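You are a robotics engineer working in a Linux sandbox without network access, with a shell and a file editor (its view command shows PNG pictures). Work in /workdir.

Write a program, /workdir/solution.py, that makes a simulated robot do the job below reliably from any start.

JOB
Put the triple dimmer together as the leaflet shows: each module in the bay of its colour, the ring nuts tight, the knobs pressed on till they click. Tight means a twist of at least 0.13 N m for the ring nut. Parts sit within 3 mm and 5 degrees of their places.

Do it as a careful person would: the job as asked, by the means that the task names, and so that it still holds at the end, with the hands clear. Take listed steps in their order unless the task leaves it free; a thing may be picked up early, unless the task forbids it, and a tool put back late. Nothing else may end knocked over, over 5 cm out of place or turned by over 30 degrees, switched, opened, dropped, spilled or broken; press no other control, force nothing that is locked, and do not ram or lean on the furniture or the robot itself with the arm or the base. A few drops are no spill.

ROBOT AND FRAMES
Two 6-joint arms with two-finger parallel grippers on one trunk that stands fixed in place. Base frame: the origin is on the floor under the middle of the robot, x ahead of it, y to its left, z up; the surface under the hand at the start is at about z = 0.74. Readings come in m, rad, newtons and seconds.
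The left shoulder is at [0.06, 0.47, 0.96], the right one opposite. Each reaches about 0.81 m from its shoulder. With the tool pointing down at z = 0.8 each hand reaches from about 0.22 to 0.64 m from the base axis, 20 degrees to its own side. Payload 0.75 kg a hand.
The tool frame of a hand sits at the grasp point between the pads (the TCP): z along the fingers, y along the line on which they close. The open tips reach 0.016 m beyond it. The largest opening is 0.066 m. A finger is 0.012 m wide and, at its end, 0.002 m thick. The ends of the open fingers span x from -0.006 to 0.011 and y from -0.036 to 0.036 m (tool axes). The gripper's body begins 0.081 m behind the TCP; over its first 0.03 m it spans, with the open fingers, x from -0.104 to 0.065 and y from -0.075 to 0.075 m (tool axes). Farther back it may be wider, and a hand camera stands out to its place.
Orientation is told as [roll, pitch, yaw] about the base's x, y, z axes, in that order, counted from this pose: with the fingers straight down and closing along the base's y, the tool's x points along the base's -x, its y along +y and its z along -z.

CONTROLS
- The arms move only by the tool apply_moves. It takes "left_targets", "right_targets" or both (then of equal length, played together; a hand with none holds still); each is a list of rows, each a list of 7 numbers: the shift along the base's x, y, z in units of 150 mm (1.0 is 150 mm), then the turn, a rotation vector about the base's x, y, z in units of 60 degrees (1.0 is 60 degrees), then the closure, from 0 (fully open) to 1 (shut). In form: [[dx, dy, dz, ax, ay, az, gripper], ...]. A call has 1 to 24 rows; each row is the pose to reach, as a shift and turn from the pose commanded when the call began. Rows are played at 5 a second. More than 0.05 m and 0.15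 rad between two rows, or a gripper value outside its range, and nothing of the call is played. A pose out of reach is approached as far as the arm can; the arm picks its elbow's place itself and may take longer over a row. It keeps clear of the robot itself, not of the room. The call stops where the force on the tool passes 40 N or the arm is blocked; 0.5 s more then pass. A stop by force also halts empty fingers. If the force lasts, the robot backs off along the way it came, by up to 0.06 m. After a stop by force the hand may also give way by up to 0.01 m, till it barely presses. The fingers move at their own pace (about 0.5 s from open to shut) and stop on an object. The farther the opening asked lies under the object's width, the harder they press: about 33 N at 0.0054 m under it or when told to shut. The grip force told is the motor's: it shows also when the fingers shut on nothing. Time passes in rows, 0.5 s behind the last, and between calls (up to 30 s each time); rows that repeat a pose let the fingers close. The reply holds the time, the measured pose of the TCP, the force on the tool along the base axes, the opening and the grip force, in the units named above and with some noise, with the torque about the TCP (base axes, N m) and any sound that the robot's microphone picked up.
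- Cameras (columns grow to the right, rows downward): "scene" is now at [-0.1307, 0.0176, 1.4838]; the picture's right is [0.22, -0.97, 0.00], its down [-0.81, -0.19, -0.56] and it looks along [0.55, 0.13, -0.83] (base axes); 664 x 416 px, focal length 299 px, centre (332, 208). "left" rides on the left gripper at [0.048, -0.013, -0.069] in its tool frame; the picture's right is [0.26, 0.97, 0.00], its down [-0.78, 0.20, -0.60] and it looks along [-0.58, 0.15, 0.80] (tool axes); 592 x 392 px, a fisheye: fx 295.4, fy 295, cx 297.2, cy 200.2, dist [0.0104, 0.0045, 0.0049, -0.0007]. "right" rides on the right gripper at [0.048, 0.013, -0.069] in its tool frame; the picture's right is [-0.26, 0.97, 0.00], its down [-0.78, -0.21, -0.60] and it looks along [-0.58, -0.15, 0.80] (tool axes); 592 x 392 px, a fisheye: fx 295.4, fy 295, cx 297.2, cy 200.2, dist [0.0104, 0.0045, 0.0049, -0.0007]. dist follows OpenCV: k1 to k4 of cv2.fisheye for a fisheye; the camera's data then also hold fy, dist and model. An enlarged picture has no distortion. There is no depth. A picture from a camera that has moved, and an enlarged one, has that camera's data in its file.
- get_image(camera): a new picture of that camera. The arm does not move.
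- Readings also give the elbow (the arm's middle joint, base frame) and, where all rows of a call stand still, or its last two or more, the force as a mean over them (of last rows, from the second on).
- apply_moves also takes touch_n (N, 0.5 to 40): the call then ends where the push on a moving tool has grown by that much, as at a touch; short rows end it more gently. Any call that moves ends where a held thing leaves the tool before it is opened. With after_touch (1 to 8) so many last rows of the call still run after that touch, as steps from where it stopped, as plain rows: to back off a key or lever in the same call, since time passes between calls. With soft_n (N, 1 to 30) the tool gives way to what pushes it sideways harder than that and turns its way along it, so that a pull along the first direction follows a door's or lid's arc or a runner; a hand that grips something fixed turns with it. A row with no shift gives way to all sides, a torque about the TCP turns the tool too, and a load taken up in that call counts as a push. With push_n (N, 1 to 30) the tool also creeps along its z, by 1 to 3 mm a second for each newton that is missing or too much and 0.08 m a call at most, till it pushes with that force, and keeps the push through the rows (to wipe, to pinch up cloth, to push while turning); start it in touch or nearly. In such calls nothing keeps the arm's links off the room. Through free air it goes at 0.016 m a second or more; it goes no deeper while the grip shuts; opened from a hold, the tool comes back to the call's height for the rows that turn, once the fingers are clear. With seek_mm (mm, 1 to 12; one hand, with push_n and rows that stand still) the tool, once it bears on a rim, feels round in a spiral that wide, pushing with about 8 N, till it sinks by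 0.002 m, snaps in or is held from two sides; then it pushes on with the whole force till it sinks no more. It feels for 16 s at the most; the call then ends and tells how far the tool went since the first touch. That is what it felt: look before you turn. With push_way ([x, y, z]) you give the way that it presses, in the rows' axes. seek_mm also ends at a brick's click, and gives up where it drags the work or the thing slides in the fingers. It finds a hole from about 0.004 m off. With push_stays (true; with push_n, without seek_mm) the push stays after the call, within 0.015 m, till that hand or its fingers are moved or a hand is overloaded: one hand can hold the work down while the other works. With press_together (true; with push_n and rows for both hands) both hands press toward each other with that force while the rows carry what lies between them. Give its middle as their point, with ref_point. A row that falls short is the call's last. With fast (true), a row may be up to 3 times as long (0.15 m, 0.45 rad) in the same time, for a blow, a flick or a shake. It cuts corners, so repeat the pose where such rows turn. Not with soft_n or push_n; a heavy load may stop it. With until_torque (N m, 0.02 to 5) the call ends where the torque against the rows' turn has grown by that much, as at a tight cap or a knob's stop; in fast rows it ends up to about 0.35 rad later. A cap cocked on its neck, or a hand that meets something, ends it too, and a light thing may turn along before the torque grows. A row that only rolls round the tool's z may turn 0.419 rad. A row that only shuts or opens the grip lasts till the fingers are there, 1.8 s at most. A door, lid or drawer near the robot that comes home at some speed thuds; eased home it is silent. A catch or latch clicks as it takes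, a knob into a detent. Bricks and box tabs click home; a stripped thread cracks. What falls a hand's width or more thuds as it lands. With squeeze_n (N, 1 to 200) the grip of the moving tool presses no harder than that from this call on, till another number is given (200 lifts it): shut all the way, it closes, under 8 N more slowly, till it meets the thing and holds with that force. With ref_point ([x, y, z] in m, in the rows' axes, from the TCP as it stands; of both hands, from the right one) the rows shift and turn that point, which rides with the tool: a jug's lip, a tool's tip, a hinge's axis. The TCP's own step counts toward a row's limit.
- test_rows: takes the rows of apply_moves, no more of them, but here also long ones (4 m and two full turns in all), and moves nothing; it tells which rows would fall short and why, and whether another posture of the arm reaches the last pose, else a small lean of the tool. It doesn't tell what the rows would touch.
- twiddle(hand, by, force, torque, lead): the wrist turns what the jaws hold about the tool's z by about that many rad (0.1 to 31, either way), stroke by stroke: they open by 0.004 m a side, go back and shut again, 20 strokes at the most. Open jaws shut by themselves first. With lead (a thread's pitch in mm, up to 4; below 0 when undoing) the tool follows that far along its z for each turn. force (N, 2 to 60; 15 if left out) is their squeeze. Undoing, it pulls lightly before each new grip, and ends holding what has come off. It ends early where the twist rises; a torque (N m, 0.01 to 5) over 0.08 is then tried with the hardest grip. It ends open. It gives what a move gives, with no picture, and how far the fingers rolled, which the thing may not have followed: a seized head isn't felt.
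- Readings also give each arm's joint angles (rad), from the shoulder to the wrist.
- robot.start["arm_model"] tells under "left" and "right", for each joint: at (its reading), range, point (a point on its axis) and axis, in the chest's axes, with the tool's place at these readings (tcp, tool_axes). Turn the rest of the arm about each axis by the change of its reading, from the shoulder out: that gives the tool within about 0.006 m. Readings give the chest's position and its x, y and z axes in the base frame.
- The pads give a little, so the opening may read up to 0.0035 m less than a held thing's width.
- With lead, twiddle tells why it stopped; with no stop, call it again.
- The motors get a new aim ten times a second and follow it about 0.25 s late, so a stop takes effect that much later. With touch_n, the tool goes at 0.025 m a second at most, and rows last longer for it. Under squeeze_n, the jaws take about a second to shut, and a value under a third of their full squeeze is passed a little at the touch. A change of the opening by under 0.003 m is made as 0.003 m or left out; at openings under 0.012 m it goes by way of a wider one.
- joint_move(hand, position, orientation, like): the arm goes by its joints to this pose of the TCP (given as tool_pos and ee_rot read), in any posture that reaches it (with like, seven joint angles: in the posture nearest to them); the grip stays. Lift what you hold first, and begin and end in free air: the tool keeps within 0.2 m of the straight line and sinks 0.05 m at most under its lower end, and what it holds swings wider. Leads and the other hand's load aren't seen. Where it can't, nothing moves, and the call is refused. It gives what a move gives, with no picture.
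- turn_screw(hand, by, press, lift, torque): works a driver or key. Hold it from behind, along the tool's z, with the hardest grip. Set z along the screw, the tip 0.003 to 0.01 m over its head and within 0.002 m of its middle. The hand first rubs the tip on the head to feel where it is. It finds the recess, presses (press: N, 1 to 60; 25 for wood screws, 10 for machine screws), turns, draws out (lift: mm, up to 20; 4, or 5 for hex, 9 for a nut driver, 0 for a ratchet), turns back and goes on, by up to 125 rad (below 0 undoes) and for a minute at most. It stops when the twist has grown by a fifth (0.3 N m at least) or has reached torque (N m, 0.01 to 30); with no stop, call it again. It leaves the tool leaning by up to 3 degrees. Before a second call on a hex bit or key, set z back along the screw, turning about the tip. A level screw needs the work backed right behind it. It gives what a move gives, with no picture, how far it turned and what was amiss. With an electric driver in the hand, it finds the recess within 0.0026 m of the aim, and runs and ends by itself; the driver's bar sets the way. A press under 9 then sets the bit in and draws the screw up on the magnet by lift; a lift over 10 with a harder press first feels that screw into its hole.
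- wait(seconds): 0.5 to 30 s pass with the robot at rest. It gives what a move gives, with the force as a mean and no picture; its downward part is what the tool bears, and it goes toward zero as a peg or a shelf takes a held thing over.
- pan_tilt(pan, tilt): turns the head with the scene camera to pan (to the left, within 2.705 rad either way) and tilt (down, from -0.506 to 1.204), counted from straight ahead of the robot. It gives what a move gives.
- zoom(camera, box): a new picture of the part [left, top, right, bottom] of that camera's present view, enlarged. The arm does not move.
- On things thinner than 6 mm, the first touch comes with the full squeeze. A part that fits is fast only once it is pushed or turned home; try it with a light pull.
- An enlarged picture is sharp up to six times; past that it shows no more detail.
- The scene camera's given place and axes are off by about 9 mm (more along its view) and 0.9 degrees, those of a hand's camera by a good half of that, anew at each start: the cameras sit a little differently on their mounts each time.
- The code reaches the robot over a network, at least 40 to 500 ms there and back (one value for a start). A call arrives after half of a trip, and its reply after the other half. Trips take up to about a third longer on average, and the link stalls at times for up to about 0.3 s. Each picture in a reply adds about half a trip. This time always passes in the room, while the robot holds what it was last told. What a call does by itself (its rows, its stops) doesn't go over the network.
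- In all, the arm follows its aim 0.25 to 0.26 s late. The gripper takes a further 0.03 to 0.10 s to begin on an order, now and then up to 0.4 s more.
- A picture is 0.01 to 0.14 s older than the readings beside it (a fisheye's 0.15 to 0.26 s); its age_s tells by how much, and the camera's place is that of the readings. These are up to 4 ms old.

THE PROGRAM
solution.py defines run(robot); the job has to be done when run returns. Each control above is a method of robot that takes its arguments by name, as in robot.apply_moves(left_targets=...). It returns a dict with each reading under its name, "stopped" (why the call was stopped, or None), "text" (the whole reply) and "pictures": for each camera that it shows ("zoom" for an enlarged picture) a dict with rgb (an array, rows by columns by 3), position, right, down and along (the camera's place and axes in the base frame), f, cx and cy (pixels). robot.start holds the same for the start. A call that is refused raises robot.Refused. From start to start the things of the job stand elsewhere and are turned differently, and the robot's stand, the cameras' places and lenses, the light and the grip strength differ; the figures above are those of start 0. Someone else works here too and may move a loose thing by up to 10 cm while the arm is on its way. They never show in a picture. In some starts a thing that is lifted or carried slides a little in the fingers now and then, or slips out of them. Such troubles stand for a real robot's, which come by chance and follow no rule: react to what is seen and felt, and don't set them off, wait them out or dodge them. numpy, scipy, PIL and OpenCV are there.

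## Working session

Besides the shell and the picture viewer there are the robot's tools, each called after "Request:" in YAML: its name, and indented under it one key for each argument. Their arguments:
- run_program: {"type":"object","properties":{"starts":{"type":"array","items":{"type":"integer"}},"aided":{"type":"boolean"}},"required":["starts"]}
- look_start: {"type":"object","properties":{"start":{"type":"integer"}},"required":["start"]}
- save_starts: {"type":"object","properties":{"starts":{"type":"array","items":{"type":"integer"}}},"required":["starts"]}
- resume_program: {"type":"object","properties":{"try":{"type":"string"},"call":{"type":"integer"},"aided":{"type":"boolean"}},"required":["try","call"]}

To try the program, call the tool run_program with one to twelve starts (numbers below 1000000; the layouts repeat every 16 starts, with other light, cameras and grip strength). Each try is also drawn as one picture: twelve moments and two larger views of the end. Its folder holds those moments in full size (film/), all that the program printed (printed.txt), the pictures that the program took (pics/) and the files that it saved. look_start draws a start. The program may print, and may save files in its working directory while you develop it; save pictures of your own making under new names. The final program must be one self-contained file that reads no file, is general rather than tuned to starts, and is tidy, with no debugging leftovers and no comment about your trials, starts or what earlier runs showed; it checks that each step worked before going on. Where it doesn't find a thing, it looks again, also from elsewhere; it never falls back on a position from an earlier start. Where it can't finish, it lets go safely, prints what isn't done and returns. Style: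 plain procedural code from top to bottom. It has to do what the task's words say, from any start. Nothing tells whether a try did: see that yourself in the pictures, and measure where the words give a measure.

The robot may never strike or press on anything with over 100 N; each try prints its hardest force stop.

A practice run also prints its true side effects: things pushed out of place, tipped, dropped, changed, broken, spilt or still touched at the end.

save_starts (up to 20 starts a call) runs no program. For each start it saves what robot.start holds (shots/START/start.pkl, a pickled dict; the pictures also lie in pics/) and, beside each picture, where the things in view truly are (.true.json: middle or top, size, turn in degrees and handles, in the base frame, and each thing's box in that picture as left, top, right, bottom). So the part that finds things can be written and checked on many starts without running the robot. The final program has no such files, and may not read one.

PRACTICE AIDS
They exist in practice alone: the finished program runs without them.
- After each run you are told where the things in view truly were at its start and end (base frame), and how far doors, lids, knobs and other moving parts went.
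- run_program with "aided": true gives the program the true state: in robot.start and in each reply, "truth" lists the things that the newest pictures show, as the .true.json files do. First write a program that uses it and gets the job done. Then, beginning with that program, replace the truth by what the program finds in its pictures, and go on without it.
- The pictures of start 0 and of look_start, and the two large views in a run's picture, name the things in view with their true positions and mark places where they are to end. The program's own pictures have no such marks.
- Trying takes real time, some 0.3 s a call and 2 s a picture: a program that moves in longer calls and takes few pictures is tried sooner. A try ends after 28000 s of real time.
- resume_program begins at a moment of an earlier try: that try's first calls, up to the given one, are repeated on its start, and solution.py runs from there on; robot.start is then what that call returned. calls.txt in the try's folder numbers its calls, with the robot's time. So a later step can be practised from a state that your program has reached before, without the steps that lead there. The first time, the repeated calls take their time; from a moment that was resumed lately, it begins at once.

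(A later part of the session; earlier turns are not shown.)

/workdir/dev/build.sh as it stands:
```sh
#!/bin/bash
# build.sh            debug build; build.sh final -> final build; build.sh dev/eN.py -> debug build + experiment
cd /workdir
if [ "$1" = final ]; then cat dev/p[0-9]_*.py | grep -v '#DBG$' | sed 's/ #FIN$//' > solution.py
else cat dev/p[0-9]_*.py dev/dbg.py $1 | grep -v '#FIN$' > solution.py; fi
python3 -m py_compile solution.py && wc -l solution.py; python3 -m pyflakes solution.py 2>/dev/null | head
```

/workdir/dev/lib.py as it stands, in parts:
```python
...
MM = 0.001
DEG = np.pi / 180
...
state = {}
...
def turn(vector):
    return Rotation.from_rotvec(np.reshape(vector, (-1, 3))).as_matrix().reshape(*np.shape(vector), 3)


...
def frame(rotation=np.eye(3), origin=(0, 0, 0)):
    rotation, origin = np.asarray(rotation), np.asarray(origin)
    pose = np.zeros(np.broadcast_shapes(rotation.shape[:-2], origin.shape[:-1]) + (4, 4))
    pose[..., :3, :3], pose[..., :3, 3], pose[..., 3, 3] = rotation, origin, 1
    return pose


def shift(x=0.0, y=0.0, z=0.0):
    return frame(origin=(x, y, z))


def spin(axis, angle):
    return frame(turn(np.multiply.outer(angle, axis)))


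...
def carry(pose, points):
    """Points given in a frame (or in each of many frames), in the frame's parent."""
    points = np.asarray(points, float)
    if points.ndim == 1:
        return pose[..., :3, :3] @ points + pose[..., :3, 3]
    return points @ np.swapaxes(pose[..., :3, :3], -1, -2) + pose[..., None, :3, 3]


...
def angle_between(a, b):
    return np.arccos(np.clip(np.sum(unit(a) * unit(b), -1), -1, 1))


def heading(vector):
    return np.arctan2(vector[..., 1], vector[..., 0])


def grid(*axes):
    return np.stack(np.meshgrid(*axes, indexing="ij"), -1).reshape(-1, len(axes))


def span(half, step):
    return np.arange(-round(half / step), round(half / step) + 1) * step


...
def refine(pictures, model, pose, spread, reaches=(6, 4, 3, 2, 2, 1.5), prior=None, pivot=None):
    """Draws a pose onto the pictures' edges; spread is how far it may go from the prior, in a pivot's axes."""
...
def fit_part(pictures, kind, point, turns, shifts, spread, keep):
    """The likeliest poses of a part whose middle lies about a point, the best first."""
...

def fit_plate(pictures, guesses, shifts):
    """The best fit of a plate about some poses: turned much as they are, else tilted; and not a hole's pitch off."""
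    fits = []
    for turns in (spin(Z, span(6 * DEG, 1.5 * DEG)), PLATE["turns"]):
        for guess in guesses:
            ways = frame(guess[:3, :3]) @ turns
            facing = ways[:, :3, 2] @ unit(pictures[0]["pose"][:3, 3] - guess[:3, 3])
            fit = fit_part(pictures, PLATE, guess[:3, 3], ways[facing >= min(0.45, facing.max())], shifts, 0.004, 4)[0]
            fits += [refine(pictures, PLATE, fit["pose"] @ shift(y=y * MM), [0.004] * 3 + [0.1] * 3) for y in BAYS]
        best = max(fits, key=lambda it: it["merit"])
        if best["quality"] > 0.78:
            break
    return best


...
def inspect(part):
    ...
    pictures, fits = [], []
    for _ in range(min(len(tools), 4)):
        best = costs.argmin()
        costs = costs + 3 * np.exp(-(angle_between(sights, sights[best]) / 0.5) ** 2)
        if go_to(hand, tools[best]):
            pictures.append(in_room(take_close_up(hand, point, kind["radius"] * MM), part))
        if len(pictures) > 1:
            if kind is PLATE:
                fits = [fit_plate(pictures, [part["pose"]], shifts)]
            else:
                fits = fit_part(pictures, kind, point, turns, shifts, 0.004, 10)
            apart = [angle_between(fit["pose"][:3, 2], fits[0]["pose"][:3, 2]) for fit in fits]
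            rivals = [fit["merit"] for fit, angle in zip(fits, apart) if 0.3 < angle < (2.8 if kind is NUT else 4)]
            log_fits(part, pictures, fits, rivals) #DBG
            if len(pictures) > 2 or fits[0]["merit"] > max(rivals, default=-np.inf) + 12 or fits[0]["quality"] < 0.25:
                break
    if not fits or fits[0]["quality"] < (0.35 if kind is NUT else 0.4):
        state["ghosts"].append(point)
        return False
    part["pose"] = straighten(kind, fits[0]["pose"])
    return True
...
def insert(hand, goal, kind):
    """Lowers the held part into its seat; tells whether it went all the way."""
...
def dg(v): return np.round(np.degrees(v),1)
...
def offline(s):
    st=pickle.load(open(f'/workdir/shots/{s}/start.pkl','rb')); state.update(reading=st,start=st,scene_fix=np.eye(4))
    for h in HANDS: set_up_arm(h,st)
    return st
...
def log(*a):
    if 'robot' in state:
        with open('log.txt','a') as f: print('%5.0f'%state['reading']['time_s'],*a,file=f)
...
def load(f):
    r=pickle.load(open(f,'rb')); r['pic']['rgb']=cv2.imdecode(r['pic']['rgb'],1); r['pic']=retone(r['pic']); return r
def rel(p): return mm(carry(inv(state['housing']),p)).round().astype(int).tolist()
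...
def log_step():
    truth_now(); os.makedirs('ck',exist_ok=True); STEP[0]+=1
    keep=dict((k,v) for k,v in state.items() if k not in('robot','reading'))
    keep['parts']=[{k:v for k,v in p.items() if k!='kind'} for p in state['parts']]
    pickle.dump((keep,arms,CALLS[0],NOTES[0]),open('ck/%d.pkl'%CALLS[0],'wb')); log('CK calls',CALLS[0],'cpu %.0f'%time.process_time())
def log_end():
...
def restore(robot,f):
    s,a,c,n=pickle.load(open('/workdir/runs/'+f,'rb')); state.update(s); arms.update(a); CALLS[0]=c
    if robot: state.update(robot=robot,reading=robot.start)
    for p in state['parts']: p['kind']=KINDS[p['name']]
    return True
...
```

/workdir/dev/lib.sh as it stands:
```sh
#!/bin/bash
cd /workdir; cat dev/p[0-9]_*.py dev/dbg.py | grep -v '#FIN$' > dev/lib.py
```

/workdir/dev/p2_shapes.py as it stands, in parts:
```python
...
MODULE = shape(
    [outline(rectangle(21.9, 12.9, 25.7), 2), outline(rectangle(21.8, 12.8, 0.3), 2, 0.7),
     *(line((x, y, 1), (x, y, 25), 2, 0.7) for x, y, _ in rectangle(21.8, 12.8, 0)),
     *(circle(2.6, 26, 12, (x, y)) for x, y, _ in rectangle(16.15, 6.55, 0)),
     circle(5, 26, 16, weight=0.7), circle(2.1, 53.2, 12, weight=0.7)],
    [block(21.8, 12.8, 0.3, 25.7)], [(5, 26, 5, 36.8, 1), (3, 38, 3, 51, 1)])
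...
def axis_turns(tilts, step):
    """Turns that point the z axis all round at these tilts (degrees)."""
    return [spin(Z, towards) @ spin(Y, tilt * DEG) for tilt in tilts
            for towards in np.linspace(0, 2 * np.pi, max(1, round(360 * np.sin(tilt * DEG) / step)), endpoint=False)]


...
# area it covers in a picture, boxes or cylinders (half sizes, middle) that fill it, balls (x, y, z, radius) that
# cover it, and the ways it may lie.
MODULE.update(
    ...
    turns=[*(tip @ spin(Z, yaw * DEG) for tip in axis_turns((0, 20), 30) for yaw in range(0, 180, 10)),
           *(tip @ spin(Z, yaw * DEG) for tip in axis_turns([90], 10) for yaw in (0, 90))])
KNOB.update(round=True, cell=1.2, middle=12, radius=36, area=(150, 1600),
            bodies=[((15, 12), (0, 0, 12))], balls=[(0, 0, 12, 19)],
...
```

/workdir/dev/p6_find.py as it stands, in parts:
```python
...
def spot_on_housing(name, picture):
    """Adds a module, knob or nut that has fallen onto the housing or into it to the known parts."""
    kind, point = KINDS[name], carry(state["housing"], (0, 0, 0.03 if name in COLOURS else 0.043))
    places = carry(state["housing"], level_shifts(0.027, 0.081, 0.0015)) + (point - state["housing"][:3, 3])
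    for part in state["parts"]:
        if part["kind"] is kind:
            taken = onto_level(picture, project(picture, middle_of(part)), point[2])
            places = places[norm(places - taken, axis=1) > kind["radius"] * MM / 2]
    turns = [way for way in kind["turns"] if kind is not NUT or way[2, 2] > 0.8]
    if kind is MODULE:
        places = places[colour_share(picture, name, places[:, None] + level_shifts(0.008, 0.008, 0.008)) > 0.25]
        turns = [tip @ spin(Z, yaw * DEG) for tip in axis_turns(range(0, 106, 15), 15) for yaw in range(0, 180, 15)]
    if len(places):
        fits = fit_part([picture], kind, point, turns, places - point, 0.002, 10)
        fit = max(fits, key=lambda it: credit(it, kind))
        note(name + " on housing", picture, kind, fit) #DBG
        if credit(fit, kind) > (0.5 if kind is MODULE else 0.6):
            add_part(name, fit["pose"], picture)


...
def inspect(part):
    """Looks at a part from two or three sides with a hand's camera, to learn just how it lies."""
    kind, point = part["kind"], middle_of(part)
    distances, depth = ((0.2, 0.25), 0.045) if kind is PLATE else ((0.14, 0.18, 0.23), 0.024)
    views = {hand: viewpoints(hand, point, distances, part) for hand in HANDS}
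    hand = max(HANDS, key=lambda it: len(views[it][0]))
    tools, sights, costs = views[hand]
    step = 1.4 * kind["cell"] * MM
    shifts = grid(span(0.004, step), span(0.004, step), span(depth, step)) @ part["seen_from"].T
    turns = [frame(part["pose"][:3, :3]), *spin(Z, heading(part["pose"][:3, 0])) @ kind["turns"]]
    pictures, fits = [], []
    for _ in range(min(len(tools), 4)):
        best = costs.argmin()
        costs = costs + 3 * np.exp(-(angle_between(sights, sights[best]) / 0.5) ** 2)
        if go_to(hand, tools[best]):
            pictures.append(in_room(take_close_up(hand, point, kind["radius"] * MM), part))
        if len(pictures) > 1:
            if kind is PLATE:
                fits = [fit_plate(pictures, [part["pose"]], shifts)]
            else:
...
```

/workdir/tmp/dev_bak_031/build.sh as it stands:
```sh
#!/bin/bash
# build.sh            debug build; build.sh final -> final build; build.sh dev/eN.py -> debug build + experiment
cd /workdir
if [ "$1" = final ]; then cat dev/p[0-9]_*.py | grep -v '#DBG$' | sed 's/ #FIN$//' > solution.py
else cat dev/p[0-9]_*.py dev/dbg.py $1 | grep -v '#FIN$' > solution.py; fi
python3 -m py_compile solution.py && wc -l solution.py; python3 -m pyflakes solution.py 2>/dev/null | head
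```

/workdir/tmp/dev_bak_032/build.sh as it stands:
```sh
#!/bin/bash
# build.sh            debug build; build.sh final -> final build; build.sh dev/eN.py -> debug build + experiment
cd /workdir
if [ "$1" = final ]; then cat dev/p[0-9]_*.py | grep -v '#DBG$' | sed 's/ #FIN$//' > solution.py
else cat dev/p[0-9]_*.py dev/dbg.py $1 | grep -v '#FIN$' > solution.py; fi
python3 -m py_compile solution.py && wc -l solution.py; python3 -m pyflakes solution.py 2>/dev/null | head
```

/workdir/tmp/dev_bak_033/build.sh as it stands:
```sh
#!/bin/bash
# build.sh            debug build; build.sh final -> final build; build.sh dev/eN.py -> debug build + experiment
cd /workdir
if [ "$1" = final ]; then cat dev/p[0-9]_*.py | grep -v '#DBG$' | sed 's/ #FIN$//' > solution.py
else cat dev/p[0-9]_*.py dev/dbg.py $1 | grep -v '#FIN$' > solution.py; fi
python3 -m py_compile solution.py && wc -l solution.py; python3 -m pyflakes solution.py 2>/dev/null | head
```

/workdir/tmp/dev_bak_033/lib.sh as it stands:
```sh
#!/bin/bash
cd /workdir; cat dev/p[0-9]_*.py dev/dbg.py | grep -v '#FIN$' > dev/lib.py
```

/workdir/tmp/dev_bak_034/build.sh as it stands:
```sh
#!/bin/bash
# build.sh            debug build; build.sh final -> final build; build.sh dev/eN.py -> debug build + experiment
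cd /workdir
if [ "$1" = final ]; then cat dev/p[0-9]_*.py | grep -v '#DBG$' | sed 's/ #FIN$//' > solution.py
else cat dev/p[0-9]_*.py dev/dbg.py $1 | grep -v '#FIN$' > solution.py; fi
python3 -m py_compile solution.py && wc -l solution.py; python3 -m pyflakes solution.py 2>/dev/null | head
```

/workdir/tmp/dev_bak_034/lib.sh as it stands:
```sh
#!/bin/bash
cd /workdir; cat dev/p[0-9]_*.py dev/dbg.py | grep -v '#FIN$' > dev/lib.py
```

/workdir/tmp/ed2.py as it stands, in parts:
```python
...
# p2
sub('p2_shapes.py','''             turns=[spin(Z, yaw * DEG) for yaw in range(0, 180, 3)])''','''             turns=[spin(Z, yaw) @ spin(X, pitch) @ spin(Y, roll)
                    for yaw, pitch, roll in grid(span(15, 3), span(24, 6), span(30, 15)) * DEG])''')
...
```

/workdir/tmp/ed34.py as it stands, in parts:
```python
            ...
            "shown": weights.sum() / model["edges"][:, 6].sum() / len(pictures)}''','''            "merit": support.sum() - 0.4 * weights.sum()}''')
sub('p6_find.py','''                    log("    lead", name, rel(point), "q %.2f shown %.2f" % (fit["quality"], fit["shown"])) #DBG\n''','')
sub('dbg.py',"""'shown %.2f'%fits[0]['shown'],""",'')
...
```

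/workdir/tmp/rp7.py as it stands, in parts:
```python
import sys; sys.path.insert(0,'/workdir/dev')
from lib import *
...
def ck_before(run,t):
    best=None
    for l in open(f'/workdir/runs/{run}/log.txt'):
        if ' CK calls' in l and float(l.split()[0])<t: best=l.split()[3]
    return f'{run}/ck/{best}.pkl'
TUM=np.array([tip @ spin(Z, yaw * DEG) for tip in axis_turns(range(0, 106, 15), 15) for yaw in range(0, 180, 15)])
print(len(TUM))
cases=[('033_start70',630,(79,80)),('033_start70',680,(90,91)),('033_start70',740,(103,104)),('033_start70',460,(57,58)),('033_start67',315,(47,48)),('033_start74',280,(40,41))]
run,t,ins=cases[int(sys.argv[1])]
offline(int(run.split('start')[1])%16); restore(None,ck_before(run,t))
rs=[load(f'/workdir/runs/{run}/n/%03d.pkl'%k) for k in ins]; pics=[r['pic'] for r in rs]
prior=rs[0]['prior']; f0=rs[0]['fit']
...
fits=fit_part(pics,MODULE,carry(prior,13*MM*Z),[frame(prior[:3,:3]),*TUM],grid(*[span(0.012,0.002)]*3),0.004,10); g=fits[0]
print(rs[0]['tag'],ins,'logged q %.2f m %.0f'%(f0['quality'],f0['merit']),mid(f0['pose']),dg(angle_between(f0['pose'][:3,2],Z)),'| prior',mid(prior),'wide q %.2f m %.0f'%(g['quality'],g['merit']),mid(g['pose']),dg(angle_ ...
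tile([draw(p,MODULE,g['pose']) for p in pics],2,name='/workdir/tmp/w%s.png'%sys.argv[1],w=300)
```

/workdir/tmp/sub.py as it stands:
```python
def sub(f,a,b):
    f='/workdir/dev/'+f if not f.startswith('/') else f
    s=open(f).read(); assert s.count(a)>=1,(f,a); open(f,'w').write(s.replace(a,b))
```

View /workdir/tmp/m.png

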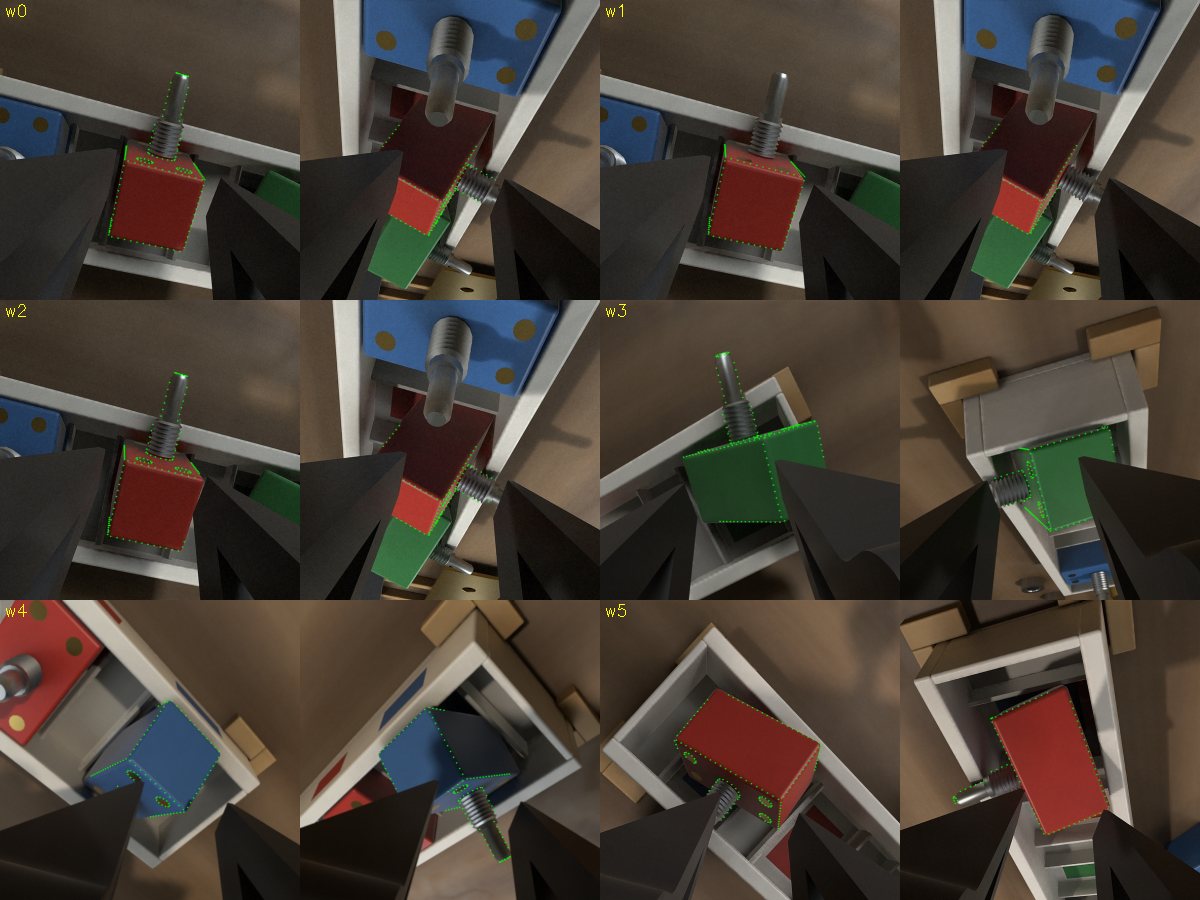

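```bash
cd /workdir; cat > tmp/ed35.py <<'E'
import sys; sys.path.insert(0,'/workdir/tmp')
from sub import sub
sub('p2_shapes.py','''           *(tip @ spin(Z, yaw * DEG) for tip in axis_turns([90], 10) for yaw in (0, 90))])
''','''           *(tip @ spin(Z, yaw * DEG) for tip in axis_turns([90], 10) for yaw in (0, 90))],
    tumbles=[tip @ spin(Z, yaw * DEG) for tip in axis_turns(range(0, 106, 15), 15) for yaw in range(0, 180, 15)])
''')
sub('p2_shapes.py','''# cover it, and the ways it may lie.''','''# cover it, and the ways it may lie (for a module also those in which it may lean in the housing).''')
sub('p6_find.py','''        turns = [tip @ spin(Z, yaw * DEG) for tip in axis_turns(range(0, 106, 15), 15) for yaw in range(0, 180, 15)]
''','''        turns = MODULE["tumbles"]
''')
sub('p6_find.py','''    turns = [frame(part["pose"][:3, :3]), *spin(Z, heading(part["pose"][:3, 0])) @ kind["turns"]]
    pictures, fits = [], []
''','''    turns = spin(Z, heading(part["pose"][:3, 0])) @ kind["turns"]
    if kind is MODULE and np.all(np.abs(carry(inv(state["housing"]), point)[:2]) < (0.035, 0.09)):
        shifts, turns = grid(*[span(0.012, 0.002)] * 3), MODULE["tumbles"]
    turns, pictures, fits = [frame(part["pose"][:3, :3]), *turns], [], []
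''')
E
python3 tmp/ed35.py; dev/lib.sh; dev/build.sh dev/e_fault.py
```

```text
1974 solution.py
```

Request:
run_program:
  starts: [70,74,67]
  aided: true

```text
start 70: the program ran to its end; ended at 1540 s after 499 calls; force stops 0; side effects: none; picture: runs/034_start70/film.png
truly, at the start (base frame, m): blue dimmer module middle [0.644, 0.201, 0.778], turned 178.0 degrees; red dimmer module middle [0.676, 0.064, 0.778], turned -174.0 degrees; green dimmer module middle [0.581, 0.388, 0.753], turned 2.0 degrees; insulating shield middle [0.495, -0.205, 0.762], turned -90.0 degrees; brass face plate middle [0.595, -0.205, 0.762], turned -90.0 degrees; ring nut middle [0.58, 0.19, 0.756], turned 156.0 degrees; ring nut middle [0.512, 0.2, 0.756], turned 172.0 degrees; brass knob middle [0.362, 0.236, 0.754], turned -86.0 degrees; brass knob middle [0.581, 0.266, 0.764], turned 4.0 degrees; brass knob middle [0.512, 0.159, 0.764], turned 175.0 degrees; grey t-shirt middle [0.503, 0.548, 0.781], its own corners (two of the hem, then the upper outer ends) [[0.634, 0.547, 0.743], [0.487, 0.524, 0.742], [0.6, 0.652, 0.741], [0.588, 0.481, 0.741]], the middle of its top edge [0.373, 0.573, 0.747], 13% lying open; dimmer housing middle [0.53, 0.02, 0.767], turned -90.0 degrees; dimmer board middle [0.54, 0.02, 0.75], turned -90.0 degrees
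truly, at the end (base frame, m): blue dimmer module middle [0.531, 0.07, 0.782], turned 90.0 degrees; red dimmer module middle [0.531, 0.02, 0.782], turned -90.0 degrees; green dimmer module middle [0.421, -0.073, 0.774], turned -87.0 degrees; insulating shield middle [0.495, -0.205, 0.762], turned -90.0 degrees; brass face plate middle [0.595, -0.205, 0.762], turned -90.0 degrees; ring nut middle [0.58, 0.19, 0.756], turned 156.0 degrees; ring nut middle [0.512, 0.2, 0.756], turned 172.0 degrees; brass knob middle [0.362, 0.236, 0.754], turned -86.0 degrees; brass knob middle [0.581, 0.266, 0.764], turned 4.0 degrees; brass knob middle [0.512, 0.159, 0.764], turned 175.0 degrees; dimmer housing middle [0.531, 0.02, 0.767], turned -90.0 degrees; dimmer board middle [0.54, 0.02, 0.75], turned -90.0 degrees; grey t-shirt middle [0.503, 0.548, 0.781], its own corners (two of the hem, then the upper outer ends) [[0.634, 0.547, 0.743], [0.487, 0.524, 0.742], [0.6, 0.652, 0.741], [0.588, 0.481, 0.741]], the middle of its top edge [0.373, 0.573, 0.747], 13% lying open; primer spray can middle [0.055, 0.788, 0.987], turned -16.0 degrees; leaflet middle [0.817, -0.006, 0.873], turned -87.0 degrees

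start 74: the program ran to its end; ended at 1539 s after 442 calls; force stops 0; side effects: none; picture: runs/034_start74/film.png
truly, at the start (base frame, m): blue dimmer module middle [0.497, -0.082, 0.778], turned 41.0 degrees; red dimmer module middle [0.473, 0.116, 0.778], turned 178.0 degrees; green dimmer module middle [0.302, 0.177, 0.778], turned -5.0 degrees; insulating shield middle [0.395, -0.255, 0.762], turned -90.0 degrees; brass face plate middle [0.495, -0.255, 0.762], turned -90.0 degrees; ring nut middle [0.487, 0.297, 0.75], turned 117.0 degrees; ring nut middle [0.436, 0.232, 0.756], turned -107.0 degrees; ring nut middle [0.368, 0.207, 0.756], turned -79.0 degrees; brass knob middle [0.61, 0.031, 0.754], turned 94.0 degrees; brass knob middle [0.548, 0.086, 0.764], turned -26.0 degrees; brass knob middle [0.384, 0.13, 0.764], turned -134.0 degrees; dimmer housing middle [0.43, -0.03, 0.767], turned -90.0 degrees; dimmer board middle [0.44, -0.03, 0.75], turned -90.0 degrees; grey t-shirt middle [0.403, 0.498, 0.781], its own corners (two of the hem, then the upper outer ends) [[0.534, 0.497, 0.743], [0.387, 0.474, 0.742], [0.5, 0.602, 0.741], [0.488, 0.431, 0.741]], the middle of its top edge [0.273, 0.523, 0.747], 13% lying open
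truly, at the end (base frame, m): blue dimmer module middle [0.43, 0.019, 0.782], turned 90.0 degrees; red dimmer module middle [0.327, -0.099, 0.765], turned 56.0 degrees; green dimmer module middle [0.429, -0.081, 0.782], turned 90.0 degrees; insulating shield middle [0.395, -0.255, 0.762], turned -90.0 degrees; brass face plate middle [0.495, -0.255, 0.762], turned -90.0 degrees; ring nut middle [0.487, 0.297, 0.75], turned 117.0 degrees; ring nut middle [0.436, 0.232, 0.756], turned -107.0 degrees; ring nut middle [0.368, 0.207, 0.756], turned -79.0 degrees; brass knob middle [0.61, 0.031, 0.754], turned 94.0 degrees; brass knob middle [0.548, 0.086, 0.764], turned -26.0 degrees; brass knob middle [0.384, 0.13, 0.764], turned -134.0 degrees; dimmer housing middle [0.429, -0.031, 0.767], turned -90.0 degrees; dimmer board middle [0.44, -0.03, 0.75], turned -90.0 degrees; grey t-shirt middle [0.403, 0.498, 0.781], its own corners (two of the hem, then the upper outer ends) [[0.534, 0.497, 0.743], [0.387, 0.474, 0.742], [0.5, 0.602, 0.741], [0.488, 0.431, 0.741]], the middle of its top edge [0.273, 0.523, 0.747], 13% lying open; leaflet middle [0.741, -0.001, 0.873], turned -89.0 degrees

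start 67: the program ran to its end; ended at 636 s after 266 calls; force stops 0; side effects: none; picture: runs/034_start67/film.png
truly, at the start (base frame, m): blue dimmer module middle [0.308, 0.093, 0.778], turned 31.0 degrees; red dimmer module middle [0.462, 0.087, 0.778], turned -86.0 degrees; green dimmer module middle [0.514, 0.332, 0.753], turned -178.0 degrees; insulating shield middle [0.395, -0.255, 0.762], turned -90.0 degrees; brass face plate middle [0.495, -0.255, 0.762], turned -90.0 degrees; ring nut middle [0.574, 0.234, 0.756], turned -170.0 degrees; ring nut middle [0.578, 0.013, 0.756], turned -163.0 degrees; ring nut middle [0.573, 0.115, 0.756], turned 95.0 degrees; brass knob middle [0.549, 0.074, 0.764], turned -174.0 degrees; brass knob middle [0.309, 0.354, 0.752], turned -41.0 degrees; brass knob middle [0.545, 0.159, 0.764], turned -92.0 degrees; dimmer housing middle [0.43, -0.03, 0.767], turned -90.0 degrees; dimmer board middle [0.44, -0.03, 0.75], turned -90.0 degrees; grey t-shirt middle [0.403, 0.498, 0.781], its own corners (two of the hem, then the upper outer ends) [[0.534, 0.497, 0.743], [0.387, 0.474, 0.742], [0.5, 0.602, 0.741], [0.488, 0.431, 0.741]], the middle of its top edge [0.273, 0.523, 0.747], 13% lying open
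truly, at the end (base frame, m): blue dimmer module middle [0.43, 0.019, 0.782], turned 90.0 degrees; red dimmer module middle [0.43, -0.031, 0.782], turned -90.0 degrees; green dimmer module middle [0.43, -0.081, 0.782], turned -90.0 degrees; insulating shield middle [0.395, -0.255, 0.762], turned -90.0 degrees; brass face plate middle [0.495, -0.255, 0.762], turned -90.0 degrees; ring nut middle [0.574, 0.234, 0.756], turned -170.0 degrees; ring nut middle [0.578, 0.013, 0.756], turned -162.0 degrees; ring nut middle [0.573, 0.115, 0.756], turned 95.0 degrees; brass knob middle [0.549, 0.074, 0.764], turned -174.0 degrees; brass knob middle [0.309, 0.354, 0.752], turned -41.0 degrees; brass knob middle [0.545, 0.159, 0.764], turned -92.0 degrees; grey t-shirt middle [0.403, 0.498, 0.781], its own corners (two of the hem, then the upper outer ends) [[0.534, 0.497, 0.743], [0.387, 0.474, 0.742], [0.5, 0.602, 0.741], [0.488, 0.431, 0.741]], the middle of its top edge [0.273, 0.523, 0.747], 13% lying open
The dimmer is put together.
```

```bash
cd /workdir; for s in 74; do grep "inspect\|on housing\|PLAN\|INJECT\|LOST\|FAST\|SETBACK\|held up" runs/034_start$s/log.txt | cut -c1-150 ; done
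```

```text
  196 inspect #28 red left 2 q 0.54 merit 54 rival 8 at [ 43.3 146.   12.2] moved [-0.2 -0.2  0.1] tilt 0.6
  196 PLAN red left final w10 lean 20>20 cost 1.5 to [0, 0, 3] tilt 0
  226 INJECT drop red 0.8 [9, 29, 52]
  233   LOST red 0.0
  237 SETBACK
  244    #35 red on housing q 0.70 
  280 inspect #40 red right 2 q 0.56 merit 43 rival 4 at [ 4.   6.4 25.8] moved [ 2.2 -0.1 -2.9] tilt 74.0
  280 PLAN red NONE
  326 inspect #42 blue right 2 q 0.66 merit 98 rival 25 at [ 67.1 -52.   12.4] moved [-2.3  0.4  2.2] tilt 0.3
  326 PLAN blue right final w10 lean 15>15 cost 1.4 to [0, 50, 3] tilt 0
  352 INJECT drop blue 0.85 [10, 36, 48]
  376 SETBACK
  409 inspect #57 blue right 2 q 0.68 merit 91 rival 26 at [ 75.  -49.2  12.7] moved [-0.8  0.3  0.7] tilt 0.4
  409 PLAN blue right final w10 lean 15>15 cost 1.4 to [0, 50, 3] tilt 0
  461 FAST blue
  482 inspect #64 green left 2 q 0.49 merit 32 rival 9 at [-127.2  207.2   12.1] moved [ 0.1 -0.4  1.7] tilt 0.3
  482 PLAN green left final w10 lean 30>30 cost 1.9 to [0, -50, 3] tilt 0
  512 INJECT drop green 0.9 [-5, -21, 50]
  520   LOST green 0.0
  524 SETBACK
  533    #71 green on housing q 0.79 
  570 inspect #76 green right 2 q 0.46 merit 16 rival -0 at [ -1.4 -50.2  31.7] moved [-0.7  0.4  1.1] tilt 91.1
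  570 PLAN green NONE
  611 inspect #78 green right 2 q 0.61 merit 40 rival -0 at [ -1.1 -50.3  31.8] moved [ 0.3 -0.1  0.1] tilt 90.2
  611 PLAN green right STAGED w6 lean 10>10 cost 6.2 to [-97, -92, 22] tilt 90
  688 inspect #83 green right 2 q 0.53 merit 32 rival 25 at [-97.9 -76.9  11.9] moved [  1.8   2.3 -10. ] tilt 91.1
  705 inspect #85 green right 3 q 0.51 merit 46 rival 3 at [-98.2 -77.   11.6] moved [  1.5   2.2 -10.3] tilt 90.3
  705 PLAN green right STAGED w10 lean 35>55 cost 2.8 to [-100, -80, 0] tilt 0
  770 inspect #91 green right 2 q 0.62 merit 75 rival 30 at [-100.   -80.3   12. ] moved [-0.2 -0.3 -1.3] tilt 0.5
  770 PLAN green right final w10 lean 0>0 cost 0.8 to [0, -50, 3] tilt 0
  814 FAST green
  820    #101 red on housing q 0.66 
  858 inspect #106 red right 2 q 0.54 merit 21 rival 0 at [ 4.   7.1 25.1] moved [ 4.3  0.  -5.1] tilt 106.3
  858 PLAN red NONE
  903 inspect #108 red right 2 q 0.48 merit 13 rival -7 at [ 4.  7. 24.] moved [-0.  -0.1 -1.1] tilt 105.0
  903 PLAN red NONE
  949 inspect #110 red right 2 q 0.54 merit 22 rival -10 at [ 3.   6.5 26.3] moved [-0.9 -0.4  2.3] tilt 106.9
  949 PLAN red NONE
  994 inspect #112 red right 2 q 0.66 merit 70 rival 20 at [ 3.8  7.  25.6] moved [ 0.7  0.5 -0.7] tilt 73.9
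  994 PLAN red left final w10 lean 39>35 cost 2.7 to [0, 0, 3] tilt 0
 1059 SETBACK
 1068    #118 red on housing q 0.66 
 1110 inspect #123 red right 2 q 0.50 merit 14 rival -9 at [ 3.1  6.4 25.8] moved [ 3.6 -0.6 -4.3] tilt 108.0
 1110 PLAN red NONE
 1155 inspect #125 red right 2 q 0.50 merit 16 rival 1 at [ 3.9  7.2 25.5] moved [ 0.8  0.8 -0.4] tilt 105.6
 1155 PLAN red NONE
 1201 inspect #127 red right 2 q 0.53 merit 21 rival -7 at [ 3.1  6.8 25.9] moved [-0.8 -0.4  0.5] tilt 108.1
 1201 PLAN red NONE
 1247 inspect #129 red right 2 q 0.52 merit 12 rival 5 at [-1.   2.6 14.1] moved [ -4.1  -4.1 -11.9] tilt 109.2
 1286 inspect #131 red right 3 q 0.45 merit 12 rival 3 at [ 3.9  7.1 25.5] moved [ 0.8  0.3 -0.4] tilt 106.0
 1286 PLAN red right STAGED w6 lean 30>5 cost 5.7 to [-89, -86, 22] tilt 90
 1341 SETBACK
 1346    #138 red on housing q 0.67 
 1388 inspect #143 red right 2 q 0.56 merit 21 rival 9 at [ 3.4  6.2 24.9] moved [ 4.2  0.2 -5.2] tilt 106.1
 1388 PLAN red NONE
 1434 inspect #145 red right 2 q 0.50 merit 9 rival 6 at [-1.2  1.3 13.4] moved [ -4.6  -4.9 -11.4] tilt 109.5
 1473 inspect #147 red right 3 q 0.50 merit 32 rival 17 at [ 3.1  5.9 25.4] moved [-0.3 -0.3  0.5] tilt 74.1
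 1473 PLAN red right STAGED w6 lean 7>15 cost 5.0 to [-93, -91, 22] tilt 90
```

```bash
cd /workdir; for s in 70; do grep "inspect\|on housing\|PLAN\|INJECT\|LOST\|FAST\|SETBACK\|held up" runs/034_start$s/log.txt | cut -c1-150 | tail -n +12; done
```

```text
  412 SETBACK
  420    #52 green on housing q 0.74 
  455 inspect #57 green right 2 q 0.63 merit 58 rival 17 at [  3.8 -63.3  29.1] moved [-0.3  0.1  0.7] tilt 77.1
  455 PLAN green NONE
  509 inspect #59 red left 2 q 0.64 merit 84 rival 23 at [146.3  43.3  13.1] moved [ 3.1 -0.5 -2.7] tilt 0.4
  509 PLAN red left STAGED w10 lean 50>50 cost 4.6 to [-100, -20, 0] tilt 0
  571 inspect #64 red right 2 q 0.68 merit 85 rival 21 at [-100.1  -20.9   12.3] moved [ 0.3 -0.9  0.1] tilt 0.1
  571 PLAN red left final w10 lean 25>25 cost 1.7 to [0, 0, 3] tilt 0
  605 INJECT drop red 0.9 [-10, -1, 53]
  613   LOST red 0.0
  617 SETBACK
  624    #71 red on housing q 0.62 
  651 inspect #76 red left 2 q 0.52 merit 26 rival 6 at [-3.4 -1.2 26.6] moved [14.6 -1.5 -3.8] tilt 51.1
  651 PLAN red NONE
  698 inspect #78 red left 2 q 0.59 merit 45 rival 34 at [-2.  -0.7 27.7] moved [1.4 0.5 1.1] tilt 46.3
  734 inspect #80 red left 3 q 0.56 merit 51 rival 45 at [-2.2 -0.9 27.2] moved [1.2 0.3 0.6] tilt 46.8
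  734 PLAN red left STAGED w6 lean 43>0 cost 5.1 to [-87, 100, 22] tilt 90
  785 SETBACK
  794    #87 red on housing q 0.81 
  826 inspect #92 red left 2 q 0.72 merit 71 rival 36 at [-1.8 -0.8 27.1] moved [ 1.3  0.5 -2. ] tilt 46.2
  826 PLAN red NONE
  875 inspect #94 red left 2 q 0.72 merit 74 rival 34 at [-1.7 -0.4 27.4] moved [0.1 0.4 0.3] tilt 45.8
  875 PLAN red left STAGED w6 lean 32>15 cost 5.5 to [-89, 166, 22] tilt 90
  923 SETBACK
  930    #100 red on housing q 0.80 
  971 inspect #105 red left 2 q 0.75 merit 77 rival 38 at [-1.8 -0.7 27.1] moved [ 1.6  0.5 -2.1] tilt 46.2
  971 PLAN red NONE
 1020 inspect #107 red left 2 q 0.70 merit 71 rival 38 at [-1.5 -0.7 27.4] moved [0.3 0.  0.3] tilt 45.6
 1020 PLAN red right STAGED w6 lean 42>5 cost 5.8 to [-87, -83, 22] tilt 90
 1106 inspect #112 red right 2 q 0.63 merit 52 rival 39 at [-97.7 -75.   21.3] moved [ 1.2  3.6 -2.6] tilt 90.4
 1106 PLAN red right STAGED w10 lean 45>45 cost 3.2 to [-100, -20, 0] tilt 0
 1177 inspect #117 red left 2 q 0.69 merit 92 rival 45 at [-100.   -19.4   12. ] moved [ 0.  -0.1 -0.2] tilt 0.1
 1177 PLAN red left final w10 lean 25>25 cost 1.4 to [0, 0, 3] tilt 0
 1218 FAST red
 1227    #127 green on housing q 0.75 
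 1268 inspect #132 green right 2 q 0.59 merit 47 rival 14 at [  2.7 -63.2  29.1] moved [-0.3 -0.1  0.6] tilt 76.9
 1268 PLAN green NONE
 1317 inspect #134 green right 2 q 0.58 merit 47 rival -15 at [  2.6 -63.2  29.4] moved [-0.   0.1  0.3] tilt 76.9
 1317 PLAN green right STAGED w6 lean 34>0 cost 7.3 to [-88, -77, 22] tilt 90
 1371 SETBACK
 1379    #140 green on housing q 0.74 
 1421 inspect #145 green right 2 q 0.66 merit 61 rival -5 at [  3.2 -62.3  29.5] moved [-0.6  0.1  1.4] tilt 77.4
 1421 PLAN green NONE
 1469 inspect #147 green right 2 q 0.61 merit 54 rival 2 at [  3.1 -62.5  29.8] moved [-0.1 -0.2  0.3] tilt 77.2
 1469 PLAN green right STAGED w6 lean 22>0 cost 7.7 to [-88, -77, 22] tilt 90
```

```bash
cd /workdir; cat > tmp/rp8.py <<'E'
import sys; sys.path.insert(0,'/workdir/dev')
from lib import *
import lib, glob
def ck_before(run,t):
    best=None
    for l in open(f'/workdir/runs/{run}/log.txt'):
        if ' CK calls' in l and float(l.split()[0])<t: best=l.split()[3]
    return f'{run}/ck/{best}.pkl'
cases=[('033_start70',630,(79,80)),('033_start70',680,(90,91)),('034_start74',850,(106,107)),('034_start74',900,(108,109)),('034_start74',940,(110,111)),('034_start74',1100,(123,124)),('034_start74',1240,(129,130)),('034_start70',650,(76,77))]
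for run,t,ins in cases[int(sys.argv[1])::2]:
    offline(int(run.split('start')[1])%16); restore(None,ck_before(run,t))
    rs=[load(f'/workdir/runs/{run}/n/%03d.pkl'%k) for k in ins]; pics=[r['pic'] for r in rs]
    prior=rs[0]['prior']; f0=rs[0]['fit']
    mid=lambda P:rel(carry(P,13*MM*Z)); tilt=lambda P:dg(angle_between(P[:3,2],Z))
    t0=time.time()
    fits=fit_part(pics,MODULE,carry(prior,13*MM*Z),[frame(prior[:3,:3]),*MODULE['tumbles']],grid(*[span(0.012,0.003)]*3),0.004,40); g=fits[0]
    qs=[refine(pics,MODULE,g['pose']@shift(z=.013)@spin(X,q*DEG)@shift(z=-.013),[0.004]*3+[0.15]*3) for q in (90,180,270)]
    print(ins,'logged q %.2f m %.0f'%(f0['quality'],f0['merit']),tilt(f0['pose']),'| wide q %.2f m %.0f'%(g['quality'],g['merit']),mid(g['pose']),tilt(g['pose']),'%.0fs'%(time.time()-t0),'quarters',[(round(f['merit']),float(tilt(f['pose']))) for f in qs],flush=True)
E
for i in 0 1; do OMP_NUM_THREADS=1 OPENBLAS_NUM_THREADS=1 python3 tmp/rp8.py $i & done; wait
```

```text
(79, 80) logged q 0.55 m 42 90.0 | wide q 0.66 m 61 [3, 0, 28] 71.2 28s quarters [(37, 90.8), (35, 109.2), (43, 89.8)]
(90, 91) logged q 0.51 m 30 90.4 | wide q 0.59 m 38 [3, 0, 28] 89.6 34s quarters [(25, 110.2), (24, 90.9), (41, 69.9)]
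(106, 107) logged q 0.54 m 21 106.3 | wide q 0.54 m 21 [4, 7, 26] 102.7 37s quarters [(21, 152.5), (12, 76.6), (-25, 28.0)]
(108, 109) logged q 0.48 m 13 105.0 | wide q 0.51 m 17 [4, 7, 25] 107.4 35s quarters [(23, 153.2), (43, 72.9), (-24, 26.0)]
(110, 111) logged q 0.54 m 22 106.9 | wide q 0.49 m 13 [4, 7, 25] 106.4 36s quarters [(13, 153.6), (48, 73.7), (-32, 26.7)]
(123, 124) logged q 0.50 m 14 108.0 | wide q 0.51 m 16 [4, 7, 26] 102.5 33s quarters [(16, 152.5), (38, 74.0), (-30, 28.2)]
(129, 130) logged q 0.52 m 12 109.2 | wide q 0.53 m 21 [4, 7, 25] 106.9 32s quarters [(27, 153.5), (53, 73.1), (-27, 27.0)]
(76, 77) logged q 0.52 m 26 51.1 | wide q 0.59 m 27 [-3, -1, 27] 90.3 33s quarters [(33, 131.9), (28, 89.7), (41, 48.1)]
```

```bash
cd /workdir; cat > tmp/ed36.py <<'E'
import sys; sys.path.insert(0,'/workdir/tmp')
from sub import sub
sub('p6_find.py','''    turns = spin(Z, heading(part["pose"][:3, 0])) @ kind["turns"]
    if kind is MODULE and np.all(np.abs(carry(inv(state["housing"]), point)[:2]) < (0.035, 0.09)):
        shifts, turns = grid(*[span(0.012, 0.002)] * 3), MODULE["tumbles"]
    turns, pictures, fits = [frame(part["pose"][:3, :3]), *turns], [], []
''','''    turns = [frame(part["pose"][:3, :3]), *spin(Z, heading(part["pose"][:3, 0])) @ kind["turns"]]
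    pictures, fits = [], []
''')
sub('p6_find.py','''                fits = [fit_plate(pictures, [part["pose"]], shifts)]
            else:
''','''                fits = [fit_plate(pictures, [part["pose"]], shifts)]
            elif kind is MODULE and np.all(np.abs(carry(inv(state["housing"]), point)[:2]) < (0.035, 0.09)):
                fits = fit_tumbled(pictures, point, [turns[0], *MODULE["tumbles"]])
            else:
''')
sub('p6_find.py','''def fit_plate(pictures, guesses, shifts):''','''def fit_tumbled(pictures, point, turns):
    """The likeliest poses of a module that leans in the housing; its body looks alike after each quarter turn."""
    fits = fit_part(pictures, MODULE, point, turns, grid(*[span(0.012, 0.003)] * 3), 0.004, 10)
    middle = shift(z=MODULE["middle"] * MM)
    rolled = fits[0]["pose"] @ middle @ spin(X, np.arange(1, 4) * 90 * DEG) @ inv(middle)
    fits += [refine(pictures, MODULE, pose, [0.004] * 3 + [0.15] * 3) for pose in rolled]
    return sorted(fits, key=lambda fit: -fit["merit"])


def fit_plate(pictures, guesses, shifts):''')
E
python3 tmp/ed36.py; dev/lib.sh
cat > tmp/rp8.py <<'E'
import sys; sys.path.insert(0,'/workdir/dev')
from lib import *
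import lib, glob
def ck_before(run,t):
    best=None
    for l in open(f'/workdir/runs/{run}/log.txt'):
        if ' CK calls' in l and float(l.split()[0])<t: best=l.split()[3]
    return f'{run}/ck/{best}.pkl'
cases=[('033_start70',630,(79,80)),('033_start70',740,(103,104)),('034_start74',850,(106,107)),('034_start74',900,(108,109)),('034_start74',565,(76,77)),('034_start70',650,(76,77)),('034_start70',450,(57,58)),('033_start67',315,(47,48))]
for run,t,ins in cases[int(sys.argv[1])::2]:
    offline(int(run.split('start')[1])%16); restore(None,ck_before(run,t))
    rs=[load(f'/workdir/runs/{run}/n/%03d.pkl'%k) for k in ins]; pics=[r['pic'] for r in rs]
    prior=rs[0]['prior']; f0=rs[0]['fit']
    mid=lambda P:rel(carry(P,13*MM*Z)); tilt=lambda P:dg(angle_between(P[:3,2],Z))
    t0=time.time()
    fits=fit_tumbled(pics,carry(prior,13*MM*Z),[frame(prior[:3,:3]),*MODULE['tumbles']]); g=fits[0]
    print(run,ins,'logged q %.2f m %.0f'%(f0['quality'],f0['merit']),tilt(f0['pose']),'| wide q %.2f m %.0f'%(g['quality'],g['merit']),mid(g['pose']),tilt(g['pose']),'%.0fs'%(time.time()-t0),[round(f['merit']) for f in fits[:4]],flush=True)
E
for i in 0 1; do OMP_NUM_THREADS=1 OPENBLAS_NUM_THREADS=1 python3 tmp/rp8.py $i & done; wait; grep -h "inspect #.*\(red\|green\|blue\).* at \[ *-\?[0-3]\?\.[0-9]* *-\?[0-9.]* *1[4-8]\." runs/0{29,30,31,33}_*/log.txt | head
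```

```text
033_start70 (103, 104) logged q 0.48 m 12 89.1 | wide q 0.66 m 57 [3, 0, 28] 71.0 32s [57, 33, 32, 31]
033_start70 (79, 80) logged q 0.55 m 42 90.0 | wide q 0.66 m 61 [3, 0, 28] 71.2 32s [61, 43, 37, 37]
034_start74 (108, 109) logged q 0.48 m 13 105.0 | wide q 0.56 m 43 [3, 7, 25] 72.9 35s [43, 23, 17, -1]
034_start74 (106, 107) logged q 0.54 m 21 106.3 | wide q 0.59 m 21 [4, 7, 26] 152.5 36s [21, 21, 16, 15]
034_start70 (76, 77) logged q 0.52 m 26 51.1 | wide q 0.60 m 41 [-2, -1, 27] 48.1 37s [41, 33, 28, 27]
034_start74 (76, 77) logged q 0.46 m 16 91.1 | wide q 0.56 m 25 [-1, -50, 31] 148.4 39s [25, 17, 16, 9]
033_start67 (47, 48) logged q 0.55 m 30 45.8 | wide q 0.55 m 31 [-2, 49, 26] 45.8 33s [31, 29, 19, 5]
034_start70 (57, 58) logged q 0.63 m 58 77.1 | wide q 0.64 m 59 [4, -63, 29] 77.0 33s [59, 52, 37, 25]
  310 inspect #40 green left 2 q 0.54 merit 46 rival 17 at [  1.9 280.9  14. ] moved [0.2 0.4 1.5] tilt 90.7
  278 inspect #40 red left 2 q 0.68 merit 78 rival 41 at [ 0.   0.  16.6] moved [ 11.5  -0.  -13.2] tilt 0.5
  329 inspect #49 green right 2 q 0.60 merit 54 rival 22 at [ -1.1 -51.   16.6] moved [-0.2  0.7 -1.7] tilt 0.8
```

```bash
cd /workdir; python3 - <<'E'
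import sys; sys.path.insert(0,'/workdir/tmp')
from sub import sub
sub('p6_find.py','''[0.004] * 3 + [0.15] * 3) for pose in rolled]''','''[0.004] * 3 + [0.15] * 3) for pose in rolled[rolled[:, 2, 2] > -0.35]]''')
E
dev/lib.sh; grep -l "inspect #40 red left 2 q 0.68 merit 78\|inspect #49 green right 2 q 0.60 merit 54" runs/0*/log.txt
A=$(grep -l "inspect #40 red left 2 q 0.68 merit 78" runs/0*/log.txt | cut -d/ -f2); B=$(grep -l "inspect #49 green right 2 q 0.60 merit 54" runs/0*/log.txt | cut -d/ -f2)
sed -i "s/^cases=.*/cases=[('$A',275,(40,41)),('$B',325,(49,50)),('034_start74',850,(106,107)),('034_start74',565,(76,77))]/" tmp/rp8.py
for i in 0 1; do OMP_NUM_THREADS=1 OPENBLAS_NUM_THREADS=1 python3 tmp/rp8.py $i & done; wait
```

```text
runs/031_start65/log.txt
runs/031_start71/log.txt
031_start71 (49, 50) logged q 0.60 m 54 0.8 | wide q 0.60 m 54 [-1, -51, 17] 1.0 34s [54, 53, 22, 18]
031_start65 (40, 41) logged q 0.68 m 78 0.5 | wide q 0.68 m 78 [0, 0, 17] 0.5 37s [78, 78, 39, 38]
034_start74 (76, 77) logged q 0.46 m 16 91.1 | wide q 0.46 m 17 [-1, -50, 31] 89.4 32s [17, 16, 9, 0]
034_start74 (106, 107) logged q 0.54 m 21 106.3 | wide q 0.54 m 21 [4, 7, 26] 102.7 33s [21, 16, 15, 12]
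```

```bash
cd /workdir; dev/build.sh final; awk 'length>120' solution.py | wc -l; grep -n "DBG\|FIN\b\|log(\|note(\|pickle\|open(" solution.py; python3 - <<'E'
import ast,re
src=open('/workdir/solution.py').read(); t=ast.parse(src)
names=[n.name for n in t.body if isinstance(n,ast.FunctionDef)]+[x.id for n in t.body if isinstance(n,ast.Assign) for tg in n.targets for x in ast.walk(tg) if isinstance(x,ast.Name)]
print([n for n in set(names) if len(re.findall(r'\b'+n+r'\b',src))<2])
for f in t.body:
    if isinstance(f,ast.FunctionDef):
        st={x.id for x in ast.walk(f) if isinstance(x,ast.Name) and isinstance(x.ctx,ast.Store)}|{a.arg for a in f.args.args}
        ld={x.id for x in ast.walk(f) if isinstance(x,ast.Name) and isinstance(x.ctx,ast.Load)}
        if st-ld-{'_'}: print(f.name,st-ld)
E
cp solution.py tmp/solution_035.py; cp -r dev tmp/dev_bak_035
```

```text
1781 solution.py
0
511:        logs = np.log(cv2.GaussianBlur(picture["rgb"].astype(np.float32), (0, 0), 1.2) + 4)
595:        tones = np.log(small) @ TONES
1382:            worth = np.log(len(arc)) - costs[arc].mean() - abs(hold["lean"])
['run']
```

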